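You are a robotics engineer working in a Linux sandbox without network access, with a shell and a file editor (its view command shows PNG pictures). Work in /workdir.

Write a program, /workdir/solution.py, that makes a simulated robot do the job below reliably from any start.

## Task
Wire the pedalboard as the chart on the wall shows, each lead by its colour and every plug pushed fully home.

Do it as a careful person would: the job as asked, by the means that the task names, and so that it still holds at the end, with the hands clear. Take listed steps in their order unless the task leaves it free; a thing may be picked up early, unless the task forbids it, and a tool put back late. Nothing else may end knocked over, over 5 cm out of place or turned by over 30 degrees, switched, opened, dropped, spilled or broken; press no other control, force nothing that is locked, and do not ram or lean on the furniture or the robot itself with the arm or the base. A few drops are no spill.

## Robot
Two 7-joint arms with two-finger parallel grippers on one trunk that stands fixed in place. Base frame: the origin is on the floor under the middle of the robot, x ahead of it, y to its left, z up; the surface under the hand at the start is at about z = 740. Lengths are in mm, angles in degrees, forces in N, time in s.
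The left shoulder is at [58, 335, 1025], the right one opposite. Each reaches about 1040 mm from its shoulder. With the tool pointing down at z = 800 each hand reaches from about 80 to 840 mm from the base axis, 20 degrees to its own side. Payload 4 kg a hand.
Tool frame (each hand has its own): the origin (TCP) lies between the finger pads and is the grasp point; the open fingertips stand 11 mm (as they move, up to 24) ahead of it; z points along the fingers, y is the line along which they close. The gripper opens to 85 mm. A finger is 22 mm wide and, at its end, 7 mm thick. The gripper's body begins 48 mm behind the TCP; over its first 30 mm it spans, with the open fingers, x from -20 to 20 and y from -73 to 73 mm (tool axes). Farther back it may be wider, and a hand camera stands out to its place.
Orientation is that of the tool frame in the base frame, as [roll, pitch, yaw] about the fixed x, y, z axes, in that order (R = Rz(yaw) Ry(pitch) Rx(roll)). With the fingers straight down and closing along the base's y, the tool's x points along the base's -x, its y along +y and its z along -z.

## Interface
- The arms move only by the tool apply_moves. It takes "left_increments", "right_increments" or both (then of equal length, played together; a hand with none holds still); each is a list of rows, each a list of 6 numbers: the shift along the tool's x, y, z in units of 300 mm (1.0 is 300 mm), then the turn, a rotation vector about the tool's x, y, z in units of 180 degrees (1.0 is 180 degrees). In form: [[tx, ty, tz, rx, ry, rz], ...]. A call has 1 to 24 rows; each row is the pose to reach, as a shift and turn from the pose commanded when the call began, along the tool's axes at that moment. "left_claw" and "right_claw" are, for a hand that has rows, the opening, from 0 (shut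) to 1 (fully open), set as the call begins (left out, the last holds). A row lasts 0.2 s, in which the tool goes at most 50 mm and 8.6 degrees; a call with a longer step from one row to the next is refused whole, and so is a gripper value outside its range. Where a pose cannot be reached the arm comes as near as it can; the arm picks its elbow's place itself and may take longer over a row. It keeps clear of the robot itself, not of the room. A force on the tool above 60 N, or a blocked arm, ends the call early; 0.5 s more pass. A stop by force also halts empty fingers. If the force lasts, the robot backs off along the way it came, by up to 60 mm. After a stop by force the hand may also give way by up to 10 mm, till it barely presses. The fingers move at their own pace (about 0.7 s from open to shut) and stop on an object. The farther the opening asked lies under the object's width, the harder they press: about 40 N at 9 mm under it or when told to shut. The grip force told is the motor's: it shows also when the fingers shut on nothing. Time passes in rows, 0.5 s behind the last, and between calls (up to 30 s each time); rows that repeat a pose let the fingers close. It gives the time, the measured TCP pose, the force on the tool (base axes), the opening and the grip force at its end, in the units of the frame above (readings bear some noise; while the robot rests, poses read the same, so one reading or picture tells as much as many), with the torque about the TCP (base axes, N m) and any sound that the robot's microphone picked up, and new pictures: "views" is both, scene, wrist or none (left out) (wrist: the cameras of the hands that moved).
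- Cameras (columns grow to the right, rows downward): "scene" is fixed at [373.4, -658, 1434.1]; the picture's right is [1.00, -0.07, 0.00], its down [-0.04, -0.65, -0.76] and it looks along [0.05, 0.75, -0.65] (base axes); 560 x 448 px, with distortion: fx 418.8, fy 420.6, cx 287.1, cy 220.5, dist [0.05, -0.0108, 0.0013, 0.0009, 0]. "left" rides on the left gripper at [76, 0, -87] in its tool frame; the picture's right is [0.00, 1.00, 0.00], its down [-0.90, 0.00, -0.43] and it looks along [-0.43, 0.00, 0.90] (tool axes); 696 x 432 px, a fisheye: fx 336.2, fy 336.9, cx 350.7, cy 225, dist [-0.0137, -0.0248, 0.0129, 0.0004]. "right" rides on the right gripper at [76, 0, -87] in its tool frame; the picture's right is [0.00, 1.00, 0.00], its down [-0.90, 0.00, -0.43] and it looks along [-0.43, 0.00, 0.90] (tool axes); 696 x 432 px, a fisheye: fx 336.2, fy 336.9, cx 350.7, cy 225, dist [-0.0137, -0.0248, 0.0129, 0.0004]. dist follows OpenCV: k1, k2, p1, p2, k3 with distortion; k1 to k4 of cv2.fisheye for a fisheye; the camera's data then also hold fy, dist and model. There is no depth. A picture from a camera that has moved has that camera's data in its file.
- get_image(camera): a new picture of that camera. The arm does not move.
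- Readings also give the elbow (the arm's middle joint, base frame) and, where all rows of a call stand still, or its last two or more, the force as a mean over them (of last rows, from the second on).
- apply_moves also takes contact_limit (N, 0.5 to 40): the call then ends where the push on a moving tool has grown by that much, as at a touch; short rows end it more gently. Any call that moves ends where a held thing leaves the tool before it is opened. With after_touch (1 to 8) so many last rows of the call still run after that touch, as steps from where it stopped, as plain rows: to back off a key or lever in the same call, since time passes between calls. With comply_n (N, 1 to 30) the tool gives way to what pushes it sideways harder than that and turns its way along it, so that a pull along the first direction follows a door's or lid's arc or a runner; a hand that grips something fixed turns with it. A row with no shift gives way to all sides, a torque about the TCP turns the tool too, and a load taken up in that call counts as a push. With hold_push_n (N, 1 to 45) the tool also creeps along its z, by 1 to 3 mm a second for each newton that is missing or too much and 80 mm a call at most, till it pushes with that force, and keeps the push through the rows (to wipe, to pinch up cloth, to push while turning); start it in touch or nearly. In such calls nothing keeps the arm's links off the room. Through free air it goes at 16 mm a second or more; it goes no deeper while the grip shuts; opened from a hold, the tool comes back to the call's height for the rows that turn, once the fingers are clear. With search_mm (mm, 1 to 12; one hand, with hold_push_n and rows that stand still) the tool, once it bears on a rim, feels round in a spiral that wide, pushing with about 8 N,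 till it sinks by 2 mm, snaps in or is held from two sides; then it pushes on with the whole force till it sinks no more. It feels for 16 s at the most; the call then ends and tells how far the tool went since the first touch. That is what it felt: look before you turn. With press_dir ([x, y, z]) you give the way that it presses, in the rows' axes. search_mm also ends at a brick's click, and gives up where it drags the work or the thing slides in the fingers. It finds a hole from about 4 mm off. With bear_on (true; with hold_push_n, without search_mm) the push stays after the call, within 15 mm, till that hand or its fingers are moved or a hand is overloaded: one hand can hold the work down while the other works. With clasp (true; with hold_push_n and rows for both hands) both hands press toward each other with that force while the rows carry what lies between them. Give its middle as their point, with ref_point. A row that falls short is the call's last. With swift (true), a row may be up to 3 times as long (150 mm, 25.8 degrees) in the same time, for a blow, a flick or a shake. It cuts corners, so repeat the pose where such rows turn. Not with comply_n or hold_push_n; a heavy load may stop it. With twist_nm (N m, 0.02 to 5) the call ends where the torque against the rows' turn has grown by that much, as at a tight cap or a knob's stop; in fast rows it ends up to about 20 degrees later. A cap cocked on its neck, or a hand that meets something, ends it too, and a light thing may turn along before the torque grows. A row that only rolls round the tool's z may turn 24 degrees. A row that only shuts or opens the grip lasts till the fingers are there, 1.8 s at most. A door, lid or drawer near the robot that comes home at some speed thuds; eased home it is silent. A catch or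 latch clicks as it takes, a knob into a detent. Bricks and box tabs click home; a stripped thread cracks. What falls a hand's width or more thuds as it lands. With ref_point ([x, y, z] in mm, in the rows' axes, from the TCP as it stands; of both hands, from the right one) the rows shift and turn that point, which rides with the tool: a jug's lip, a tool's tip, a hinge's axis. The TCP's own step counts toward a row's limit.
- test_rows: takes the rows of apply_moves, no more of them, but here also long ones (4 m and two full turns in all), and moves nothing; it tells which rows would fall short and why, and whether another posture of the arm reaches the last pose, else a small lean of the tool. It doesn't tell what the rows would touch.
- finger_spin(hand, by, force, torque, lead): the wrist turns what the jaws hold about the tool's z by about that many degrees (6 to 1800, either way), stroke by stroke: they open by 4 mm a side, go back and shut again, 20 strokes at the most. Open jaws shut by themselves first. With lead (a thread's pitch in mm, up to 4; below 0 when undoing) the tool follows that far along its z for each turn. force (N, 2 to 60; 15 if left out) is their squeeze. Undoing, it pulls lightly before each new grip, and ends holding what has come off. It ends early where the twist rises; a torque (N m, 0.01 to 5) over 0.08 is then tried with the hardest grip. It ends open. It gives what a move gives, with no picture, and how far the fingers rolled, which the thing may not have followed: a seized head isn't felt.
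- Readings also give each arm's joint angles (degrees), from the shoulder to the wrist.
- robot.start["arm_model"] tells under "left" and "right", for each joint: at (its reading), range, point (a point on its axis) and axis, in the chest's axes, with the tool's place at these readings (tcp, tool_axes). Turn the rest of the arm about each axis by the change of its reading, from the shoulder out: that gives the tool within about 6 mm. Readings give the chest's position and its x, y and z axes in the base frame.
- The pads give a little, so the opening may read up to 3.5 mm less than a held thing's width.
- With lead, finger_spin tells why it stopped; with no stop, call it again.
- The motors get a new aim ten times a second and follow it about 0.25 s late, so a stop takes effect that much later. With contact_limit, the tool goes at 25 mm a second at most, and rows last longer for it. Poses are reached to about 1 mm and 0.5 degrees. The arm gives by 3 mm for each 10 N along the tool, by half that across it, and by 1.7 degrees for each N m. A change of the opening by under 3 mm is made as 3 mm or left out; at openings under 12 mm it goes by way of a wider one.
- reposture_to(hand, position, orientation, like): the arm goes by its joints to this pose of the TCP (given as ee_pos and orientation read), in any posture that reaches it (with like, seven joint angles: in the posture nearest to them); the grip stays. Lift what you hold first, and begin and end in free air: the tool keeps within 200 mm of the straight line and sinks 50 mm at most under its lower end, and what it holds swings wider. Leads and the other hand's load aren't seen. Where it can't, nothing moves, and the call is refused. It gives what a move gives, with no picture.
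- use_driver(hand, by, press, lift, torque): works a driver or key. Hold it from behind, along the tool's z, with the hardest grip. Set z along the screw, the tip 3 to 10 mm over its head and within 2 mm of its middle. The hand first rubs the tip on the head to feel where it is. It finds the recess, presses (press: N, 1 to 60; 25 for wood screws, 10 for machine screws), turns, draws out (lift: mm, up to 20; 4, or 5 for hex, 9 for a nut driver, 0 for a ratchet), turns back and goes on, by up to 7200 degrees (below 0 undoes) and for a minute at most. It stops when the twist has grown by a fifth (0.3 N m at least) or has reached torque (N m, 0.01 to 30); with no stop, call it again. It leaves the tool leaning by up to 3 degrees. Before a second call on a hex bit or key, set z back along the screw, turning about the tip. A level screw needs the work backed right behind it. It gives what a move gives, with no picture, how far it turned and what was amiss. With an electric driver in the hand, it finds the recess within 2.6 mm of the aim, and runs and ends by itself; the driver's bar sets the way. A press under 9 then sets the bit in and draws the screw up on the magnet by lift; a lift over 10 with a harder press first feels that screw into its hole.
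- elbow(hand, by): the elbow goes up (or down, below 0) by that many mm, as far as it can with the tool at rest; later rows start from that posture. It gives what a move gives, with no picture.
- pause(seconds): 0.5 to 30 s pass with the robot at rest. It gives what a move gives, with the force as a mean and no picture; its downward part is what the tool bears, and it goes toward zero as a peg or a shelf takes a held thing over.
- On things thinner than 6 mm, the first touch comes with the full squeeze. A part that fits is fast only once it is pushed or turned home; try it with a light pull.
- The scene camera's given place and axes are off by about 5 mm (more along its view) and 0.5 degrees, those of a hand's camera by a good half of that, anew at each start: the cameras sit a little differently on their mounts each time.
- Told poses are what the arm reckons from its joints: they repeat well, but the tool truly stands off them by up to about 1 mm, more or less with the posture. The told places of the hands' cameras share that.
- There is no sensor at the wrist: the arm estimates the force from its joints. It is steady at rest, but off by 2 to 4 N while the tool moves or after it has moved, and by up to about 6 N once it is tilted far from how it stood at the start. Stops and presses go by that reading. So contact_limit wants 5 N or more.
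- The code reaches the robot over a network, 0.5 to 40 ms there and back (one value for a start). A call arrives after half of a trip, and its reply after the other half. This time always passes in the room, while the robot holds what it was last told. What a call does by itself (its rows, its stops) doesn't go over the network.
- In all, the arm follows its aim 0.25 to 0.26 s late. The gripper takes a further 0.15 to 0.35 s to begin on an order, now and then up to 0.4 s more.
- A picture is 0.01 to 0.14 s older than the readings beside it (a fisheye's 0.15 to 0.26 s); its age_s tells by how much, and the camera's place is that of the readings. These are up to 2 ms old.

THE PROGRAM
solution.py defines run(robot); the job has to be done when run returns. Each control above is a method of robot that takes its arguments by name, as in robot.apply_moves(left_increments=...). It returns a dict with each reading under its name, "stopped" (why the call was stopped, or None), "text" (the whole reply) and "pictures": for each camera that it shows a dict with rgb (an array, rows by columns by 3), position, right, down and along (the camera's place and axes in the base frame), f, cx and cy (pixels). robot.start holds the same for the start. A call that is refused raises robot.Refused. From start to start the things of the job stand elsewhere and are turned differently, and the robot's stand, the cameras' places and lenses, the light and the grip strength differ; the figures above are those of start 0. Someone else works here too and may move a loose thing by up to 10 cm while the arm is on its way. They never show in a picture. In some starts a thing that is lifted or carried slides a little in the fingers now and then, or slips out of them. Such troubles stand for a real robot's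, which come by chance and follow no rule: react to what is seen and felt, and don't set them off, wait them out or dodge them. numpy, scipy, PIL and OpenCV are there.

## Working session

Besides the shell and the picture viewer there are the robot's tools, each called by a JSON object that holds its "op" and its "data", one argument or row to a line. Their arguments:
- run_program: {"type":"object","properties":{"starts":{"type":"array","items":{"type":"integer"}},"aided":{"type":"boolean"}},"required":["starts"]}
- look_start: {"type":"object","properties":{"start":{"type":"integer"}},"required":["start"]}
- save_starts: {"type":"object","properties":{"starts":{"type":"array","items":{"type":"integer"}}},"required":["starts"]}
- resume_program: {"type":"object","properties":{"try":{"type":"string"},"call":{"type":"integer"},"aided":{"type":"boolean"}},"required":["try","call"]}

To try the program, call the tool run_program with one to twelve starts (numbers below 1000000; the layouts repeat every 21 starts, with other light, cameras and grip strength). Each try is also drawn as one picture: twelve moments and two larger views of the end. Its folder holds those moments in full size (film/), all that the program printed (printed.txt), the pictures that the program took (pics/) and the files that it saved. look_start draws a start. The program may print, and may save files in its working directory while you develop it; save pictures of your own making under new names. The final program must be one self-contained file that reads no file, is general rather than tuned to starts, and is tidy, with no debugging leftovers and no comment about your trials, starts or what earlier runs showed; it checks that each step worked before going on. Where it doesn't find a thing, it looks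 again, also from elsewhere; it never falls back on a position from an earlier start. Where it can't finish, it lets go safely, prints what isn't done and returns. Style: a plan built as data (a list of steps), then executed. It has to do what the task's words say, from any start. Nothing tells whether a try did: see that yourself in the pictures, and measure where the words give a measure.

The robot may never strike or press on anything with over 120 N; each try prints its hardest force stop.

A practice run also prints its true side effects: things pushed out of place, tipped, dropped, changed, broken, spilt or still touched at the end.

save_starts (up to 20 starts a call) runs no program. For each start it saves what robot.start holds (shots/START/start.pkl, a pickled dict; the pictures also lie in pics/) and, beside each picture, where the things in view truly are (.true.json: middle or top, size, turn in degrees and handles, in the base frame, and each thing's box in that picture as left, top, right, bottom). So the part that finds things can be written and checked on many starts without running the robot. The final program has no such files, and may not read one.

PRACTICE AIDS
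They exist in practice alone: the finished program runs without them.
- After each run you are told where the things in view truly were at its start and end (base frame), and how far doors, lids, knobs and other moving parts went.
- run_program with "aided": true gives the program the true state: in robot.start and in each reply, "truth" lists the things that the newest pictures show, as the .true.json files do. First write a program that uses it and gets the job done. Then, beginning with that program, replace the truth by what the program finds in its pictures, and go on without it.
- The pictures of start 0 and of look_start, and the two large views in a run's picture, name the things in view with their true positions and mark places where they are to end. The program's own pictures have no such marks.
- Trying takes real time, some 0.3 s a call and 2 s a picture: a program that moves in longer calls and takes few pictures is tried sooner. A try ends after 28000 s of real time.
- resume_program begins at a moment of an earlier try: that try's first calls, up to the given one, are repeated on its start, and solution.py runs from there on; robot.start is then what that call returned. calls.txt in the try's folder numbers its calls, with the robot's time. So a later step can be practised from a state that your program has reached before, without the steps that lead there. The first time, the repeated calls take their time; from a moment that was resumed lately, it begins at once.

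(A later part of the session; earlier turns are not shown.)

{"op": "run_program", "data": {
  "starts": [297,298,299,302,303,304,305,307,308,311,313,296],
  "aided": false
}}

```text
start 297: the program ran to its end; ended at 472 s after 228 calls; force stops 0; side effects: none; picture: runs/022_start297/film.png
truly, at the start (base frame, mm): yellow patch lead middle [368.0, 283.0, 743.0]; yellow patch plug middle [479.0, 259.0, 747.0], turned -115.0 degrees; yellow patch plug middle [457.0, 212.0, 747.0], turned -115.0 degrees; green patch lead middle [366.0, 6.0, 743.0]; green patch plug middle [478.0, 19.0, 747.0], turned -97.0 degrees; green patch plug middle [473.0, -33.0, 747.0], turned -96.0 degrees; orange power lead middle [350.0, 185.0, 743.0]; orange power plug middle [445.0, 142.0, 746.0], turned -129.0 degrees; orange power plug middle [413.0, 102.0, 746.0], turned -129.0 degrees; purple power lead middle [342.0, -211.0, 743.0]; purple power plug middle [432.0, -164.0, 746.0], turned -71.0 degrees; purple power plug middle [449.0, -214.0, 746.0], turned -71.0 degrees; knurled bushing nut middle [271.0, -265.0, 755.0], turned -90.0 degrees; knurled bushing nut middle [271.0, -305.0, 755.0], turned -90.0 degrees; bushing holder middle [271.0, -325.0, 747.0], turned -90.0 degrees; knurled bushing nut middle [271.0, -345.0, 755.0], turned -90.0 degrees
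truly, at the end (base frame, mm): yellow patch lead middle [426.0, 181.0, 764.0]; yellow patch plug middle [535.0, 207.0, 783.0], turned -90.0 degrees; yellow patch plug middle [535.0, 156.0, 783.0], turned -90.0 degrees; green patch lead middle [435.0, 8.0, 764.0]; green patch plug middle [535.0, 90.0, 783.0], turned -90.0 degrees; green patch plug middle [535.0, -76.0, 783.0], turned -90.0 degrees; orange power lead middle [430.0, 80.0, 764.0]; orange power plug middle [528.0, 123.0, 783.0], turned -90.0 degrees; orange power plug middle [528.0, 39.0, 783.0], turned -90.0 degrees; purple power lead middle [430.0, -58.0, 763.0]; purple power plug middle [528.0, -25.0, 783.0], turned -90.0 degrees; purple power plug middle [528.0, -109.0, 783.0], turned -90.0 degrees; ukulele neck middle [369.0, -484.0, 752.0], turned -90.0 degrees; knurled bushing nut middle [271.0, -385.0, 755.0], turned -90.0 degrees; white string guide middle [280.0, -450.0, 746.0], turned -90.0 degrees; bass tuner middle [281.0, -513.0, 765.0], turned -90.0 degrees
The pedalboard is wired.

start 298: the program ran to its end; ended at 484 s after 236 calls; force stops 0; side effects: none; picture: runs/022_start298/film.png
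truly, at the start (base frame, mm): yellow patch lead middle [300.0, 154.0, 744.0]; yellow patch plug middle [393.0, 223.0, 747.0], turned -63.0 degrees; yellow patch plug middle [410.0, 178.0, 747.0], turned -67.0 degrees; green patch lead middle [389.0, -42.0, 743.0]; green patch plug middle [490.0, 9.0, 747.0], turned -77.0 degrees; green patch plug middle [502.0, -41.0, 747.0], turned -77.0 degrees; orange power lead middle [320.0, 107.0, 744.0]; orange power plug middle [422.0, 95.0, 746.0], turned -108.0 degrees; orange power plug middle [409.0, 53.0, 746.0], turned -106.0 degrees; purple power lead middle [313.0, -223.0, 743.0]; purple power plug middle [408.0, -178.0, 746.0], turned -79.0 degrees; purple power plug middle [418.0, -229.0, 746.0], turned -79.0 degrees; knurled bushing nut middle [271.0, -315.0, 755.0], turned -90.0 degrees; knurled bushing nut middle [271.0, -355.0, 755.0], turned -90.0 degrees; bushing holder middle [271.0, -375.0, 747.0], turned -90.0 degrees; knurled bushing nut middle [271.0, -395.0, 755.0], turned -90.0 degrees
truly, at the end (base frame, mm): yellow patch lead middle [429.0, 112.0, 765.0]; yellow patch plug middle [535.0, 157.0, 783.0], turned -90.0 degrees; yellow patch plug middle [535.0, 106.0, 783.0], turned -90.0 degrees; green patch lead middle [434.0, -43.0, 765.0]; green patch plug middle [535.0, 40.0, 783.0], turned -90.0 degrees; green patch plug middle [535.0, -126.0, 783.0], turned -90.0 degrees; orange power lead middle [430.0, 41.0, 764.0]; orange power plug middle [528.0, 73.0, 783.0], turned -90.0 degrees; orange power plug middle [528.0, -11.0, 783.0], turned -90.0 degrees; purple power lead middle [430.0, -117.0, 763.0]; purple power plug middle [528.0, -75.0, 783.0], turned -90.0 degrees; purple power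 plug middle [528.0, -159.0, 783.0], turned -90.0 degrees; knurled bushing nut middle [271.0, -435.0, 755.0], turned -90.0 degrees; knurled bushing nut middle [271.0, -395.0, 755.0], turned -90.0 degrees; ukulele neck middle [369.0, -534.0, 752.0], turned -90.0 degrees; knurled bushing nut middle [271.0, -355.0, 755.0], turned -90.0 degrees
truly, parts that move: door lever turns from 0 (shut) to 40 (open) degrees: -0 at the start, -0 to -0 on the way, -0 at the end
The pedalboard is wired.

start 299: the program ran to its end; ended at 477 s after 227 calls; force stops 0; side effects: none; picture: runs/022_start299/film.png
truly, at the start (base frame, mm): yellow patch lead middle [289.0, 199.0, 743.0]; yellow patch plug middle [394.0, 243.0, 747.0], turned -80.0 degrees; yellow patch plug middle [403.0, 192.0, 747.0], turned -80.0 degrees; green patch lead middle [383.0, -123.0, 743.0]; green patch plug middle [487.0, -78.0, 747.0], turned -80.0 degrees; green patch plug middle [497.0, -129.0, 747.0], turned -80.0 degrees; orange power lead middle [288.0, 87.0, 743.0]; orange power plug middle [383.0, 130.0, 746.0], turned -80.0 degrees; orange power plug middle [392.0, 79.0, 746.0], turned -80.0 degrees; purple power lead middle [368.0, -273.0, 748.0]; purple power plug middle [445.0, -206.0, 746.0], turned -63.0 degrees; purple power plug middle [469.0, -252.0, 746.0], turned -63.0 degrees; knurled bushing nut middle [271.0, -315.0, 755.0], turned -90.0 degrees; knurled bushing nut middle [271.0, -355.0, 755.0], turned -90.0 degrees; bushing holder middle [271.0, -375.0, 747.0], turned -90.0 degrees; knurled bushing nut middle [271.0, -395.0, 755.0], turned -90.0 degrees
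truly, at the end (base frame, mm): yellow patch lead middle [426.0, 131.0, 764.0]; yellow patch plug middle [535.0, 157.0, 783.0], turned -90.0 degrees; yellow patch plug middle [535.0, 106.0, 783.0], turned -90.0 degrees; green patch lead middle [435.0, -43.0, 763.0]; green patch plug middle [535.0, 40.0, 783.0], turned -90.0 degrees; green patch plug middle [535.0, -126.0, 783.0], turned -90.0 degrees; orange power lead middle [430.0, 31.0, 764.0]; orange power plug middle [528.0, 73.0, 783.0], turned -90.0 degrees; orange power plug middle [528.0, -11.0, 783.0], turned -90.0 degrees; purple power lead middle [430.0, -116.0, 765.0]; purple power plug middle [528.0, -75.0, 783.0], turned -90.0 degrees; purple power plug middle [528.0, -159.0, 783.0], turned -90.0 degrees; knurled bushing nut middle [271.0, -435.0, 755.0], turned -90.0 degrees; knurled bushing nut middle [271.0, -395.0, 755.0], turned -90.0 degrees; ukulele neck middle [369.0, -534.0, 752.0], turned -90.0 degrees; knurled bushing nut middle [271.0, -355.0, 755.0], turned -90.0 degrees
truly, parts that move: door lever turns from 0 (shut) to 40 (open) degrees: -0 at the start, -0 to -0 on the way, -0 at the end
The pedalboard is wired.

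start 302: the program ran to its end; ended at 518 s after 251 calls; force stops 0; side effects: none; picture: runs/022_start302/film.png
truly, at the start (base frame, mm): yellow patch lead middle [495.0, 204.0, 743.0]; yellow patch plug middle [609.0, 198.0, 747.0], turned -106.0 degrees; yellow patch plug middle [595.0, 148.0, 747.0], turned -106.0 degrees; green patch lead middle [465.0, 4.0, 743.0]; green patch plug middle [578.0, 15.0, 747.0], turned -97.0 degrees; green patch plug middle [571.0, -36.0, 747.0], turned -97.0 degrees; orange power lead middle [394.0, 167.0, 743.0]; orange power plug middle [496.0, 155.0, 746.0], turned -111.0 degrees; orange power plug middle [485.0, 117.0, 746.0], turned -105.0 degrees; purple power lead middle [382.0, -145.0, 743.0]; purple power plug middle [468.0, -86.0, 746.0], turned -70.0 degrees; purple power plug middle [486.0, -135.0, 746.0], turned -70.0 degrees; knurled bushing nut middle [371.0, -265.0, 755.0], turned -90.0 degrees; knurled bushing nut middle [371.0, -305.0, 755.0], turned -90.0 degrees; bushing holder middle [371.0, -325.0, 747.0], turned -90.0 degrees; knurled bushing nut middle [371.0, -345.0, 755.0], turned -90.0 degrees
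truly, at the end (base frame, mm): yellow patch lead middle [526.0, 183.0, 763.0]; yellow patch plug middle [635.0, 207.0, 783.0], turned -90.0 degrees; yellow patch plug middle [635.0, 156.0, 783.0], turned -90.0 degrees; green patch lead middle [535.0, 8.0, 763.0]; green patch plug middle [635.0, 90.0, 783.0], turned -90.0 degrees; green patch plug middle [635.0, -76.0, 783.0], turned -90.0 degrees; orange power lead middle [530.0, 79.0, 764.0]; orange power plug middle [628.0, 123.0, 783.0], turned -90.0 degrees; orange power plug middle [628.0, 39.0, 783.0], turned -90.0 degrees; purple power lead middle [530.0, -66.0, 763.0]; purple power plug middle [628.0, -25.0, 783.0], turned -90.0 degrees; purple power plug middle [628.0, -109.0, 783.0], turned -90.0 degrees; knurled bushing nut middle [371.0, -385.0, 755.0], turned -90.0 degrees; knurled bushing nut middle [371.0, -345.0, 755.0], turned -90.0 degrees; white string guide middle [380.0, -450.0, 746.0], turned -90.0 degrees; bass tuner middle [380.0, -513.0, 765.0], turned -90.0 degrees
The pedalboard is wired.

start 303: the program ran to its end; ended at 646 s after 301 calls; force stops 0; side effects: none; picture: runs/022_start303/film.png
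truly, at the start (base frame, mm): yellow patch lead middle [356.0, 116.0, 744.0]; yellow patch plug middle [431.0, 201.0, 747.0], turned -59.0 degrees; yellow patch plug middle [462.0, 160.0, 747.0], turned -52.0 degrees; green patch lead middle [374.0, 31.0, 746.0]; green patch plug middle [479.0, -8.0, 747.0], turned -120.0 degrees; green patch plug middle [466.0, -31.0, 747.0], turned -113.0 degrees; orange power lead middle [299.0, 88.0, 744.0]; orange power plug middle [391.0, 125.0, 746.0], turned -88.0 degrees; orange power plug middle [405.0, 85.0, 747.0], turned -76.0 degrees; purple power lead middle [300.0, -108.0, 743.0]; purple power plug middle [404.0, -116.0, 746.0], turned -109.0 degrees; purple power plug middle [387.0, -165.0, 746.0], turned -109.0 degrees; knurled bushing nut middle [271.0, -315.0, 755.0], turned -90.0 degrees; knurled bushing nut middle [271.0, -355.0, 755.0], turned -90.0 degrees; bushing holder middle [271.0, -375.0, 747.0], turned -90.0 degrees; knurled bushing nut middle [271.0, -395.0, 755.0], turned -90.0 degrees
truly, at the end (base frame, mm): yellow patch lead middle [448.0, 85.0, 768.0]; yellow patch plug middle [535.0, 157.0, 783.0], turned -90.0 degrees; yellow patch plug middle [535.0, 106.0, 783.0], turned -90.0 degrees; green patch lead middle [434.0, -35.0, 767.0]; green patch plug middle [535.0, 40.0, 783.0], turned -90.0 degrees; green patch plug middle [535.0, -126.0, 783.0], turned -90.0 degrees; orange power lead middle [450.0, 51.0, 772.0]; orange power plug middle [528.0, 73.0, 783.0], turned 90.0 degrees; orange power plug middle [528.0, -11.0, 783.0], turned -90.0 degrees; purple power lead middle [430.0, -117.0, 762.0]; purple power plug middle [528.0, -75.0, 783.0], turned -90.0 degrees; purple power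 plug middle [528.0, -159.0, 783.0], turned -90.0 degrees; knurled bushing nut middle [271.0, -435.0, 755.0], turned -90.0 degrees; knurled bushing nut middle [271.0, -395.0, 755.0], turned -90.0 degrees; ukulele neck middle [369.0, -534.0, 752.0], turned -90.0 degrees; knurled bushing nut middle [271.0, -355.0, 755.0], turned -90.0 degrees
truly, parts that move: door lever turns from 0 (shut) to 40 (open) degrees: -0 at the start, -0 to -0 on the way, -0 at the end
plug the orange lead into POWER 9V: the lead is caught
The pedalboard is wired.

start 304: the program ran to its end; ended at 493 s after 239 calls; force stops 0; side effects: none; picture: runs/022_start304/film.png
truly, at the start (base frame, mm): yellow patch lead middle [406.0, 198.0, 743.0]; yellow patch plug middle [508.0, 249.0, 747.0], turned -77.0 degrees; yellow patch plug middle [520.0, 198.0, 747.0], turned -77.0 degrees; green patch lead middle [385.0, -99.0, 743.0]; green patch plug middle [468.0, -21.0, 747.0], turned -60.0 degrees; green patch plug middle [494.0, -66.0, 747.0], turned -60.0 degrees; orange power lead middle [396.0, 38.0, 743.0]; orange power plug middle [466.0, 115.0, 746.0], turned -57.0 degrees; orange power plug middle [495.0, 71.0, 746.0], turned -57.0 degrees; purple power lead middle [489.0, -88.0, 743.0]; purple power plug middle [571.0, -18.0, 746.0], turned -93.0 degrees; purple power plug middle [568.0, -70.0, 746.0], turned -93.0 degrees; knurled bushing nut middle [321.0, -315.0, 755.0], turned -90.0 degrees; knurled bushing nut middle [321.0, -355.0, 755.0], turned -90.0 degrees; bushing holder middle [321.0, -375.0, 747.0], turned -90.0 degrees; knurled bushing nut middle [321.0, -395.0, 755.0], turned -90.0 degrees
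truly, at the end (base frame, mm): yellow patch lead middle [476.0, 131.0, 763.0]; yellow patch plug middle [585.0, 157.0, 783.0], turned -90.0 degrees; yellow patch plug middle [585.0, 106.0, 783.0], turned -90.0 degrees; green patch lead middle [484.0, -40.0, 764.0]; green patch plug middle [585.0, 40.0, 783.0], turned -90.0 degrees; green patch plug middle [585.0, -126.0, 783.0], turned -90.0 degrees; orange power lead middle [480.0, 30.0, 764.0]; orange power plug middle [578.0, 73.0, 783.0], turned -90.0 degrees; orange power plug middle [578.0, -11.0, 783.0], turned -90.0 degrees; purple power lead middle [494.0, -151.0, 764.0]; purple power plug middle [578.0, -75.0, 783.0], turned -90.0 degrees; purple power plug middle [578.0, -159.0, 783.0], turned -90.0 degrees; knurled bushing nut middle [321.0, -435.0, 755.0], turned -90.0 degrees; knurled bushing nut middle [321.0, -395.0, 755.0], turned -90.0 degrees; knurled bushing nut middle [321.0, -355.0, 755.0], turned -90.0 degrees; bushing holder middle [321.0, -375.0, 747.0], turned -90.0 degrees
plug the green lead into ECHO IN: the fingers met something on the way down
The pedalboard is wired.

start 305: the program ran to its end; ended at 497 s after 224 calls; force stops 0; side effects: none; picture: runs/022_start305/film.png
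truly, at the start (base frame, mm): yellow patch lead middle [313.0, 283.0, 743.0]; yellow patch plug middle [411.0, 340.0, 747.0], turned -73.0 degrees; yellow patch plug middle [427.0, 290.0, 747.0], turned -73.0 degrees; green patch lead middle [300.0, 75.0, 743.0]; green patch plug middle [413.0, 64.0, 747.0], turned -109.0 degrees; green patch plug middle [396.0, 15.0, 747.0], turned -109.0 degrees; orange power lead middle [282.0, 173.0, 743.0]; orange power plug middle [387.0, 168.0, 746.0], turned -108.0 degrees; orange power plug middle [371.0, 118.0, 746.0], turned -108.0 degrees; purple power lead middle [376.0, -169.0, 743.0]; purple power plug middle [464.0, -118.0, 746.0], turned -70.0 degrees; purple power plug middle [482.0, -167.0, 746.0], turned -70.0 degrees; knurled bushing nut middle [271.0, -215.0, 755.0], turned -90.0 degrees; knurled bushing nut middle [271.0, -255.0, 755.0], turned -90.0 degrees; bushing holder middle [271.0, -275.0, 747.0], turned -90.0 degrees; knurled bushing nut middle [271.0, -295.0, 755.0], turned -90.0 degrees
truly, at the end (base frame, mm): yellow patch lead middle [426.0, 231.0, 763.0]; yellow patch plug middle [535.0, 257.0, 783.0], turned -90.0 degrees; yellow patch plug middle [535.0, 206.0, 783.0], turned -90.0 degrees; green patch lead middle [435.0, 58.0, 763.0]; green patch plug middle [535.0, 140.0, 783.0], turned -90.0 degrees; green patch plug middle [535.0, -26.0, 783.0], turned -90.0 degrees; orange power lead middle [430.0, 131.0, 763.0]; orange power plug middle [528.0, 173.0, 783.0], turned -90.0 degrees; orange power plug middle [528.0, 89.0, 783.0], turned -90.0 degrees; purple power lead middle [430.0, -10.0, 765.0]; purple power plug middle [528.0, 25.0, 783.0], turned -90.0 degrees; purple power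 plug middle [528.0, -59.0, 784.0], turned -90.0 degrees; ukulele neck middle [369.0, -434.0, 752.0], turned -90.0 degrees; bass tuner middle [281.0, -463.0, 765.0], turned -90.0 degrees; white string guide middle [280.0, -400.0, 746.0], turned -90.0 degrees; knurled bushing nut middle [271.0, -335.0, 755.0], turned -90.0 degrees
The pedalboard is wired.

start 307: the program ran to its end; ended at 530 s after 264 calls; force stops 0; side effects: none; picture: runs/022_start307/film.png
truly, at the start (base frame, mm): yellow patch lead middle [446.0, 116.0, 743.0]; yellow patch plug middle [559.0, 130.0, 747.0], turned -96.0 degrees; yellow patch plug middle [554.0, 78.0, 747.0], turned -96.0 degrees; green patch lead middle [333.0, -73.0, 743.0]; green patch plug middle [446.0, -76.0, 747.0], turned -105.0 degrees; green patch plug middle [433.0, -127.0, 747.0], turned -105.0 degrees; orange power lead middle [332.0, 12.0, 743.0]; orange power plug middle [424.0, 63.0, 746.0], turned -75.0 degrees; orange power plug middle [437.0, 13.0, 746.0], turned -75.0 degrees; purple power lead middle [469.0, -184.0, 743.0]; purple power plug middle [554.0, -125.0, 746.0], turned -70.0 degrees; purple power plug middle [572.0, -174.0, 746.0], turned -70.0 degrees; knurled bushing nut middle [321.0, -365.0, 755.0], turned -90.0 degrees; knurled bushing nut middle [321.0, -405.0, 755.0], turned -90.0 degrees; bushing holder middle [321.0, -425.0, 747.0], turned -90.0 degrees; knurled bushing nut middle [321.0, -445.0, 755.0], turned -90.0 degrees
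truly, at the end (base frame, mm): yellow patch lead middle [476.0, 81.0, 763.0]; yellow patch plug middle [585.0, 107.0, 783.0], turned -90.0 degrees; yellow patch plug middle [585.0, 56.0, 783.0], turned -90.0 degrees; green patch lead middle [484.0, -92.0, 766.0]; green patch plug middle [585.0, -10.0, 783.0], turned -90.0 degrees; green patch plug middle [585.0, -176.0, 783.0], turned -90.0 degrees; orange power lead middle [480.0, -20.0, 764.0]; orange power plug middle [578.0, 23.0, 783.0], turned -90.0 degrees; orange power plug middle [578.0, -61.0, 783.0], turned -90.0 degrees; purple power lead middle [480.0, -167.0, 763.0]; purple power plug middle [578.0, -125.0, 783.0], turned -90.0 degrees; purple power plug middle [578.0, -209.0, 783.0], turned -90.0 degrees; knurled bushing nut middle [321.0, -405.0, 755.0], turned -90.0 degrees; knurled bushing nut middle [321.0, -445.0, 755.0], turned -90.0 degrees; knurled bushing nut middle [321.0, -365.0, 755.0], turned -90.0 degrees; knurled bushing nut middle [321.0, -485.0, 755.0], turned -90.0 degrees
plug the purple lead into ECHO DC: the plug is not home in ECHO DC
The pedalboard is wired.

start 308: the program ran to its end; ended at 507 s after 245 calls; force stops 0; side effects: none; picture: runs/022_start308/film.png
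truly, at the start (base frame, mm): yellow patch lead middle [396.0, 139.0, 743.0]; yellow patch plug middle [477.0, 217.0, 747.0], turned -63.0 degrees; yellow patch plug middle [505.0, 173.0, 747.0], turned -59.0 degrees; green patch lead middle [354.0, -33.0, 743.0]; green patch plug middle [467.0, -22.0, 747.0], turned -98.0 degrees; green patch plug middle [460.0, -74.0, 747.0], turned -98.0 degrees; orange power lead middle [335.0, 104.0, 744.0]; orange power plug middle [434.0, 76.0, 746.0], turned -120.0 degrees; orange power plug middle [409.0, 28.0, 746.0], turned -123.0 degrees; purple power lead middle [379.0, -112.0, 743.0]; purple power plug middle [484.0, -114.0, 746.0], turned -106.0 degrees; purple power plug middle [470.0, -164.0, 746.0], turned -106.0 degrees; knurled bushing nut middle [271.0, -315.0, 755.0], turned -90.0 degrees; knurled bushing nut middle [271.0, -355.0, 755.0], turned -90.0 degrees; bushing holder middle [271.0, -375.0, 747.0], turned -90.0 degrees; knurled bushing nut middle [271.0, -395.0, 755.0], turned -90.0 degrees
truly, at the end (base frame, mm): yellow patch lead middle [426.0, 131.0, 763.0]; yellow patch plug middle [535.0, 157.0, 783.0], turned -90.0 degrees; yellow patch plug middle [535.0, 106.0, 783.0], turned -90.0 degrees; green patch lead middle [434.0, -42.0, 766.0]; green patch plug middle [535.0, 40.0, 783.0], turned -90.0 degrees; green patch plug middle [535.0, -126.0, 783.0], turned -90.0 degrees; orange power lead middle [429.0, 30.0, 765.0]; orange power plug middle [528.0, 73.0, 783.0], turned -90.0 degrees; orange power plug middle [528.0, -11.0, 783.0], turned -90.0 degrees; purple power lead middle [430.0, -116.0, 763.0]; purple power plug middle [528.0, -75.0, 783.0], turned -90.0 degrees; purple power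 plug middle [528.0, -159.0, 783.0], turned -90.0 degrees; knurled bushing nut middle [271.0, -435.0, 755.0], turned -90.0 degrees; knurled bushing nut middle [271.0, -395.0, 755.0], turned -90.0 degrees; ukulele neck middle [369.0, -534.0, 752.0], turned -90.0 degrees; knurled bushing nut middle [271.0, -355.0, 755.0], turned -90.0 degrees
truly, parts that move: door lever turns from 0 (shut) to 40 (open) degrees: -0 at the start, -0 to -0 on the way, -0 at the end
The pedalboard is wired.

start 311: the program ran to its end; ended at 457 s after 221 calls; force stops 0; side effects: none; picture: runs/022_start311/film.png
truly, at the start (base frame, mm): yellow patch lead middle [288.0, 265.0, 742.0]; yellow patch plug middle [391.0, 214.0, 747.0], turned -130.0 degrees; yellow patch plug middle [357.0, 174.0, 747.0], turned -130.0 degrees; green patch lead middle [324.0, -54.0, 743.0]; green patch plug middle [425.0, -2.0, 747.0], turned -76.0 degrees; green patch plug middle [438.0, -52.0, 747.0], turned -76.0 degrees; orange power lead middle [360.0, 131.0, 743.0]; orange power plug middle [465.0, 139.0, 746.0], turned -104.0 degrees; orange power plug middle [453.0, 88.0, 746.0], turned -104.0 degrees; purple power lead middle [315.0, -150.0, 743.0]; purple power plug middle [405.0, -97.0, 746.0], turned -74.0 degrees; purple power plug middle [419.0, -147.0, 746.0], turned -74.0 degrees; knurled bushing nut middle [271.0, -315.0, 755.0], turned -90.0 degrees; knurled bushing nut middle [271.0, -355.0, 755.0], turned -90.0 degrees
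truly, at the end (base frame, mm): yellow patch lead middle [426.0, 131.0, 764.0]; yellow patch plug middle [535.0, 157.0, 783.0], turned -90.0 degrees; yellow patch plug middle [535.0, 106.0, 783.0], turned -90.0 degrees; green patch lead middle [434.0, -44.0, 766.0]; green patch plug middle [535.0, 40.0, 783.0], turned -90.0 degrees; green patch plug middle [535.0, -126.0, 783.0], turned -90.0 degrees; orange power lead middle [430.0, 25.0, 764.0]; orange power plug middle [528.0, 73.0, 783.0], turned -90.0 degrees; orange power plug middle [528.0, -11.0, 783.0], turned -90.0 degrees; purple power lead middle [430.0, -116.0, 764.0]; purple power plug middle [528.0, -75.0, 783.0], turned -90.0 degrees; purple power plug middle [528.0, -159.0, 783.0], turned -90.0 degrees; knurled bushing nut middle [271.0, -435.0, 755.0], turned -90.0 degrees; knurled bushing nut middle [271.0, -395.0, 755.0], turned -90.0 degrees; ukulele neck middle [369.0, -534.0, 752.0], turned -90.0 degrees; knurled bushing nut middle [271.0, -355.0, 755.0], turned -90.0 degrees
truly, parts that move: door lever turns from 0 (shut) to 40 (open) degrees: -0 at the start, -0 to -0 on the way, -0 at the end
The pedalboard is wired.

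start 313: the program ran to its end; ended at 552 s after 271 calls; force stops 0; side effects: none; picture: runs/022_start313/film.png
truly, at the start (base frame, mm): yellow patch lead middle [382.0, 92.0, 743.0]; yellow patch plug middle [485.0, 142.0, 747.0], turned -77.0 degrees; yellow patch plug middle [496.0, 92.0, 747.0], turned -77.0 degrees; green patch lead middle [272.0, -75.0, 743.0]; green patch plug middle [366.0, -10.0, 747.0], turned -68.0 degrees; green patch plug middle [385.0, -59.0, 747.0], turned -69.0 degrees; orange power lead middle [373.0, -11.0, 743.0]; orange power plug middle [476.0, 10.0, 746.0], turned -93.0 degrees; orange power plug middle [473.0, -42.0, 746.0], turned -93.0 degrees; purple power lead middle [363.0, -144.0, 743.0]; purple power plug middle [465.0, -126.0, 746.0], turned -95.0 degrees; purple power plug middle [461.0, -178.0, 746.0], turned -95.0 degrees; knurled bushing nut middle [271.0, -315.0, 755.0], turned -90.0 degrees; knurled bushing nut middle [271.0, -355.0, 755.0], turned -90.0 degrees; door lever middle [772.0, 661.0, 1021.0], turned to -0.0 degrees (shut 0.0, open 40.0); bushing holder middle [271.0, -375.0, 747.0], turned -90.0 degrees
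truly, at the end (base frame, mm): yellow patch lead middle [426.0, 133.0, 764.0]; yellow patch plug middle [535.0, 157.0, 783.0], turned -90.0 degrees; yellow patch plug middle [535.0, 106.0, 783.0], turned -90.0 degrees; green patch lead middle [433.0, -44.0, 767.0]; green patch plug middle [535.0, 40.0, 783.0], turned -90.0 degrees; green patch plug middle [535.0, -126.0, 783.0], turned -90.0 degrees; orange power lead middle [430.0, 28.0, 763.0]; orange power plug middle [528.0, 73.0, 783.0], turned -90.0 degrees; orange power plug middle [528.0, -11.0, 783.0], turned -90.0 degrees; purple power lead middle [430.0, -117.0, 763.0]; purple power plug middle [528.0, -75.0, 783.0], turned -90.0 degrees; purple power plug middle [528.0, -159.0, 783.0], turned -90.0 degrees; knurled bushing nut middle [271.0, -435.0, 755.0], turned -90.0 degrees; knurled bushing nut middle [271.0, -395.0, 755.0], turned -90.0 degrees; ukulele neck middle [369.0, -535.0, 752.0], turned -90.0 degrees; knurled bushing nut middle [271.0, -355.0, 755.0], turned -90.0 degrees
truly, parts that move: door lever turns from 0 (shut) to 40 (open) degrees: -0 at the start, -0 to -0 on the way, -0 at the end
plug the green lead into FUZZ OUT: the fingers have not got the plug alone
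The pedalboard is wired.

start 296: the program ran to its end; ended at 581 s after 272 calls; force stops 0; side effects: none; picture: runs/022_start296/film.png
truly, at the start (base frame, mm): yellow patch lead middle [351.0, 137.0, 743.0]; yellow patch plug middle [451.0, 193.0, 747.0], turned -74.0 degrees; yellow patch plug middle [465.0, 143.0, 747.0], turned -74.0 degrees; green patch lead middle [371.0, -19.0, 745.0]; green patch plug middle [482.0, 0.0, 747.0], turned -94.0 degrees; green patch plug middle [478.0, -52.0, 747.0], turned -94.0 degrees; orange power lead middle [265.0, -25.0, 743.0]; orange power plug middle [365.0, 6.0, 746.0], turned -87.0 degrees; orange power plug middle [367.0, -46.0, 746.0], turned -87.0 degrees; purple power lead middle [405.0, -264.0, 743.0]; purple power plug middle [483.0, -206.0, 746.0], turned -56.0 degrees; purple power plug middle [512.0, -249.0, 746.0], turned -56.0 degrees; knurled bushing nut middle [271.0, -315.0, 755.0], turned -90.0 degrees; knurled bushing nut middle [271.0, -355.0, 755.0], turned -90.0 degrees; bushing holder middle [271.0, -375.0, 747.0], turned -90.0 degrees; knurled bushing nut middle [271.0, -395.0, 755.0], turned -90.0 degrees
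truly, at the end (base frame, mm): yellow patch lead middle [426.0, 131.0, 764.0]; yellow patch plug middle [535.0, 157.0, 783.0], turned -90.0 degrees; yellow patch plug middle [535.0, 106.0, 783.0], turned -90.0 degrees; green patch lead middle [434.0, -45.0, 765.0]; green patch plug middle [535.0, 40.0, 783.0], turned -90.0 degrees; green patch plug middle [535.0, -126.0, 783.0], turned -90.0 degrees; orange power lead middle [430.0, 32.0, 764.0]; orange power plug middle [528.0, 73.0, 783.0], turned -90.0 degrees; orange power plug middle [528.0, -11.0, 783.0], turned -90.0 degrees; purple power lead middle [432.0, -101.0, 764.0]; purple power plug middle [528.0, -75.0, 783.0], turned -90.0 degrees; purple power plug middle [528.0, -159.0, 783.0], turned -90.0 degrees; knurled bushing nut middle [271.0, -435.0, 755.0], turned -90.0 degrees; knurled bushing nut middle [271.0, -395.0, 755.0], turned -90.0 degrees; ukulele neck middle [369.0, -535.0, 752.0], turned -90.0 degrees; knurled bushing nut middle [271.0, -355.0, 755.0], turned -90.0 degrees
truly, parts that move: door lever turns from 0 (shut) to 40 (open) degrees: -0 at the start, -0 to -0 on the way, -0 at the end
The pedalboard is wired.
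```

```bash
cd /workdir && ls runs/022_start303/pics | grep png | tail -8; python - <<'E'
import glob,cv2,numpy as np
F=sorted(glob.glob('runs/022_start303/pics/*.png'))[-3:]
ims=[cv2.imread(f) for f in F]
cv2.imwrite('tmp/a.png',np.vstack([cv2.resize(i[:300],None,fx=2,fy=2,interpolation=cv2.INTER_CUBIC) for i in ims[-2:]]))
E
```

```text
317_left.png
318_left.png
319_left.png
328_left.png
329_right.png
344_left.png
345_left.png
348_right.png
```

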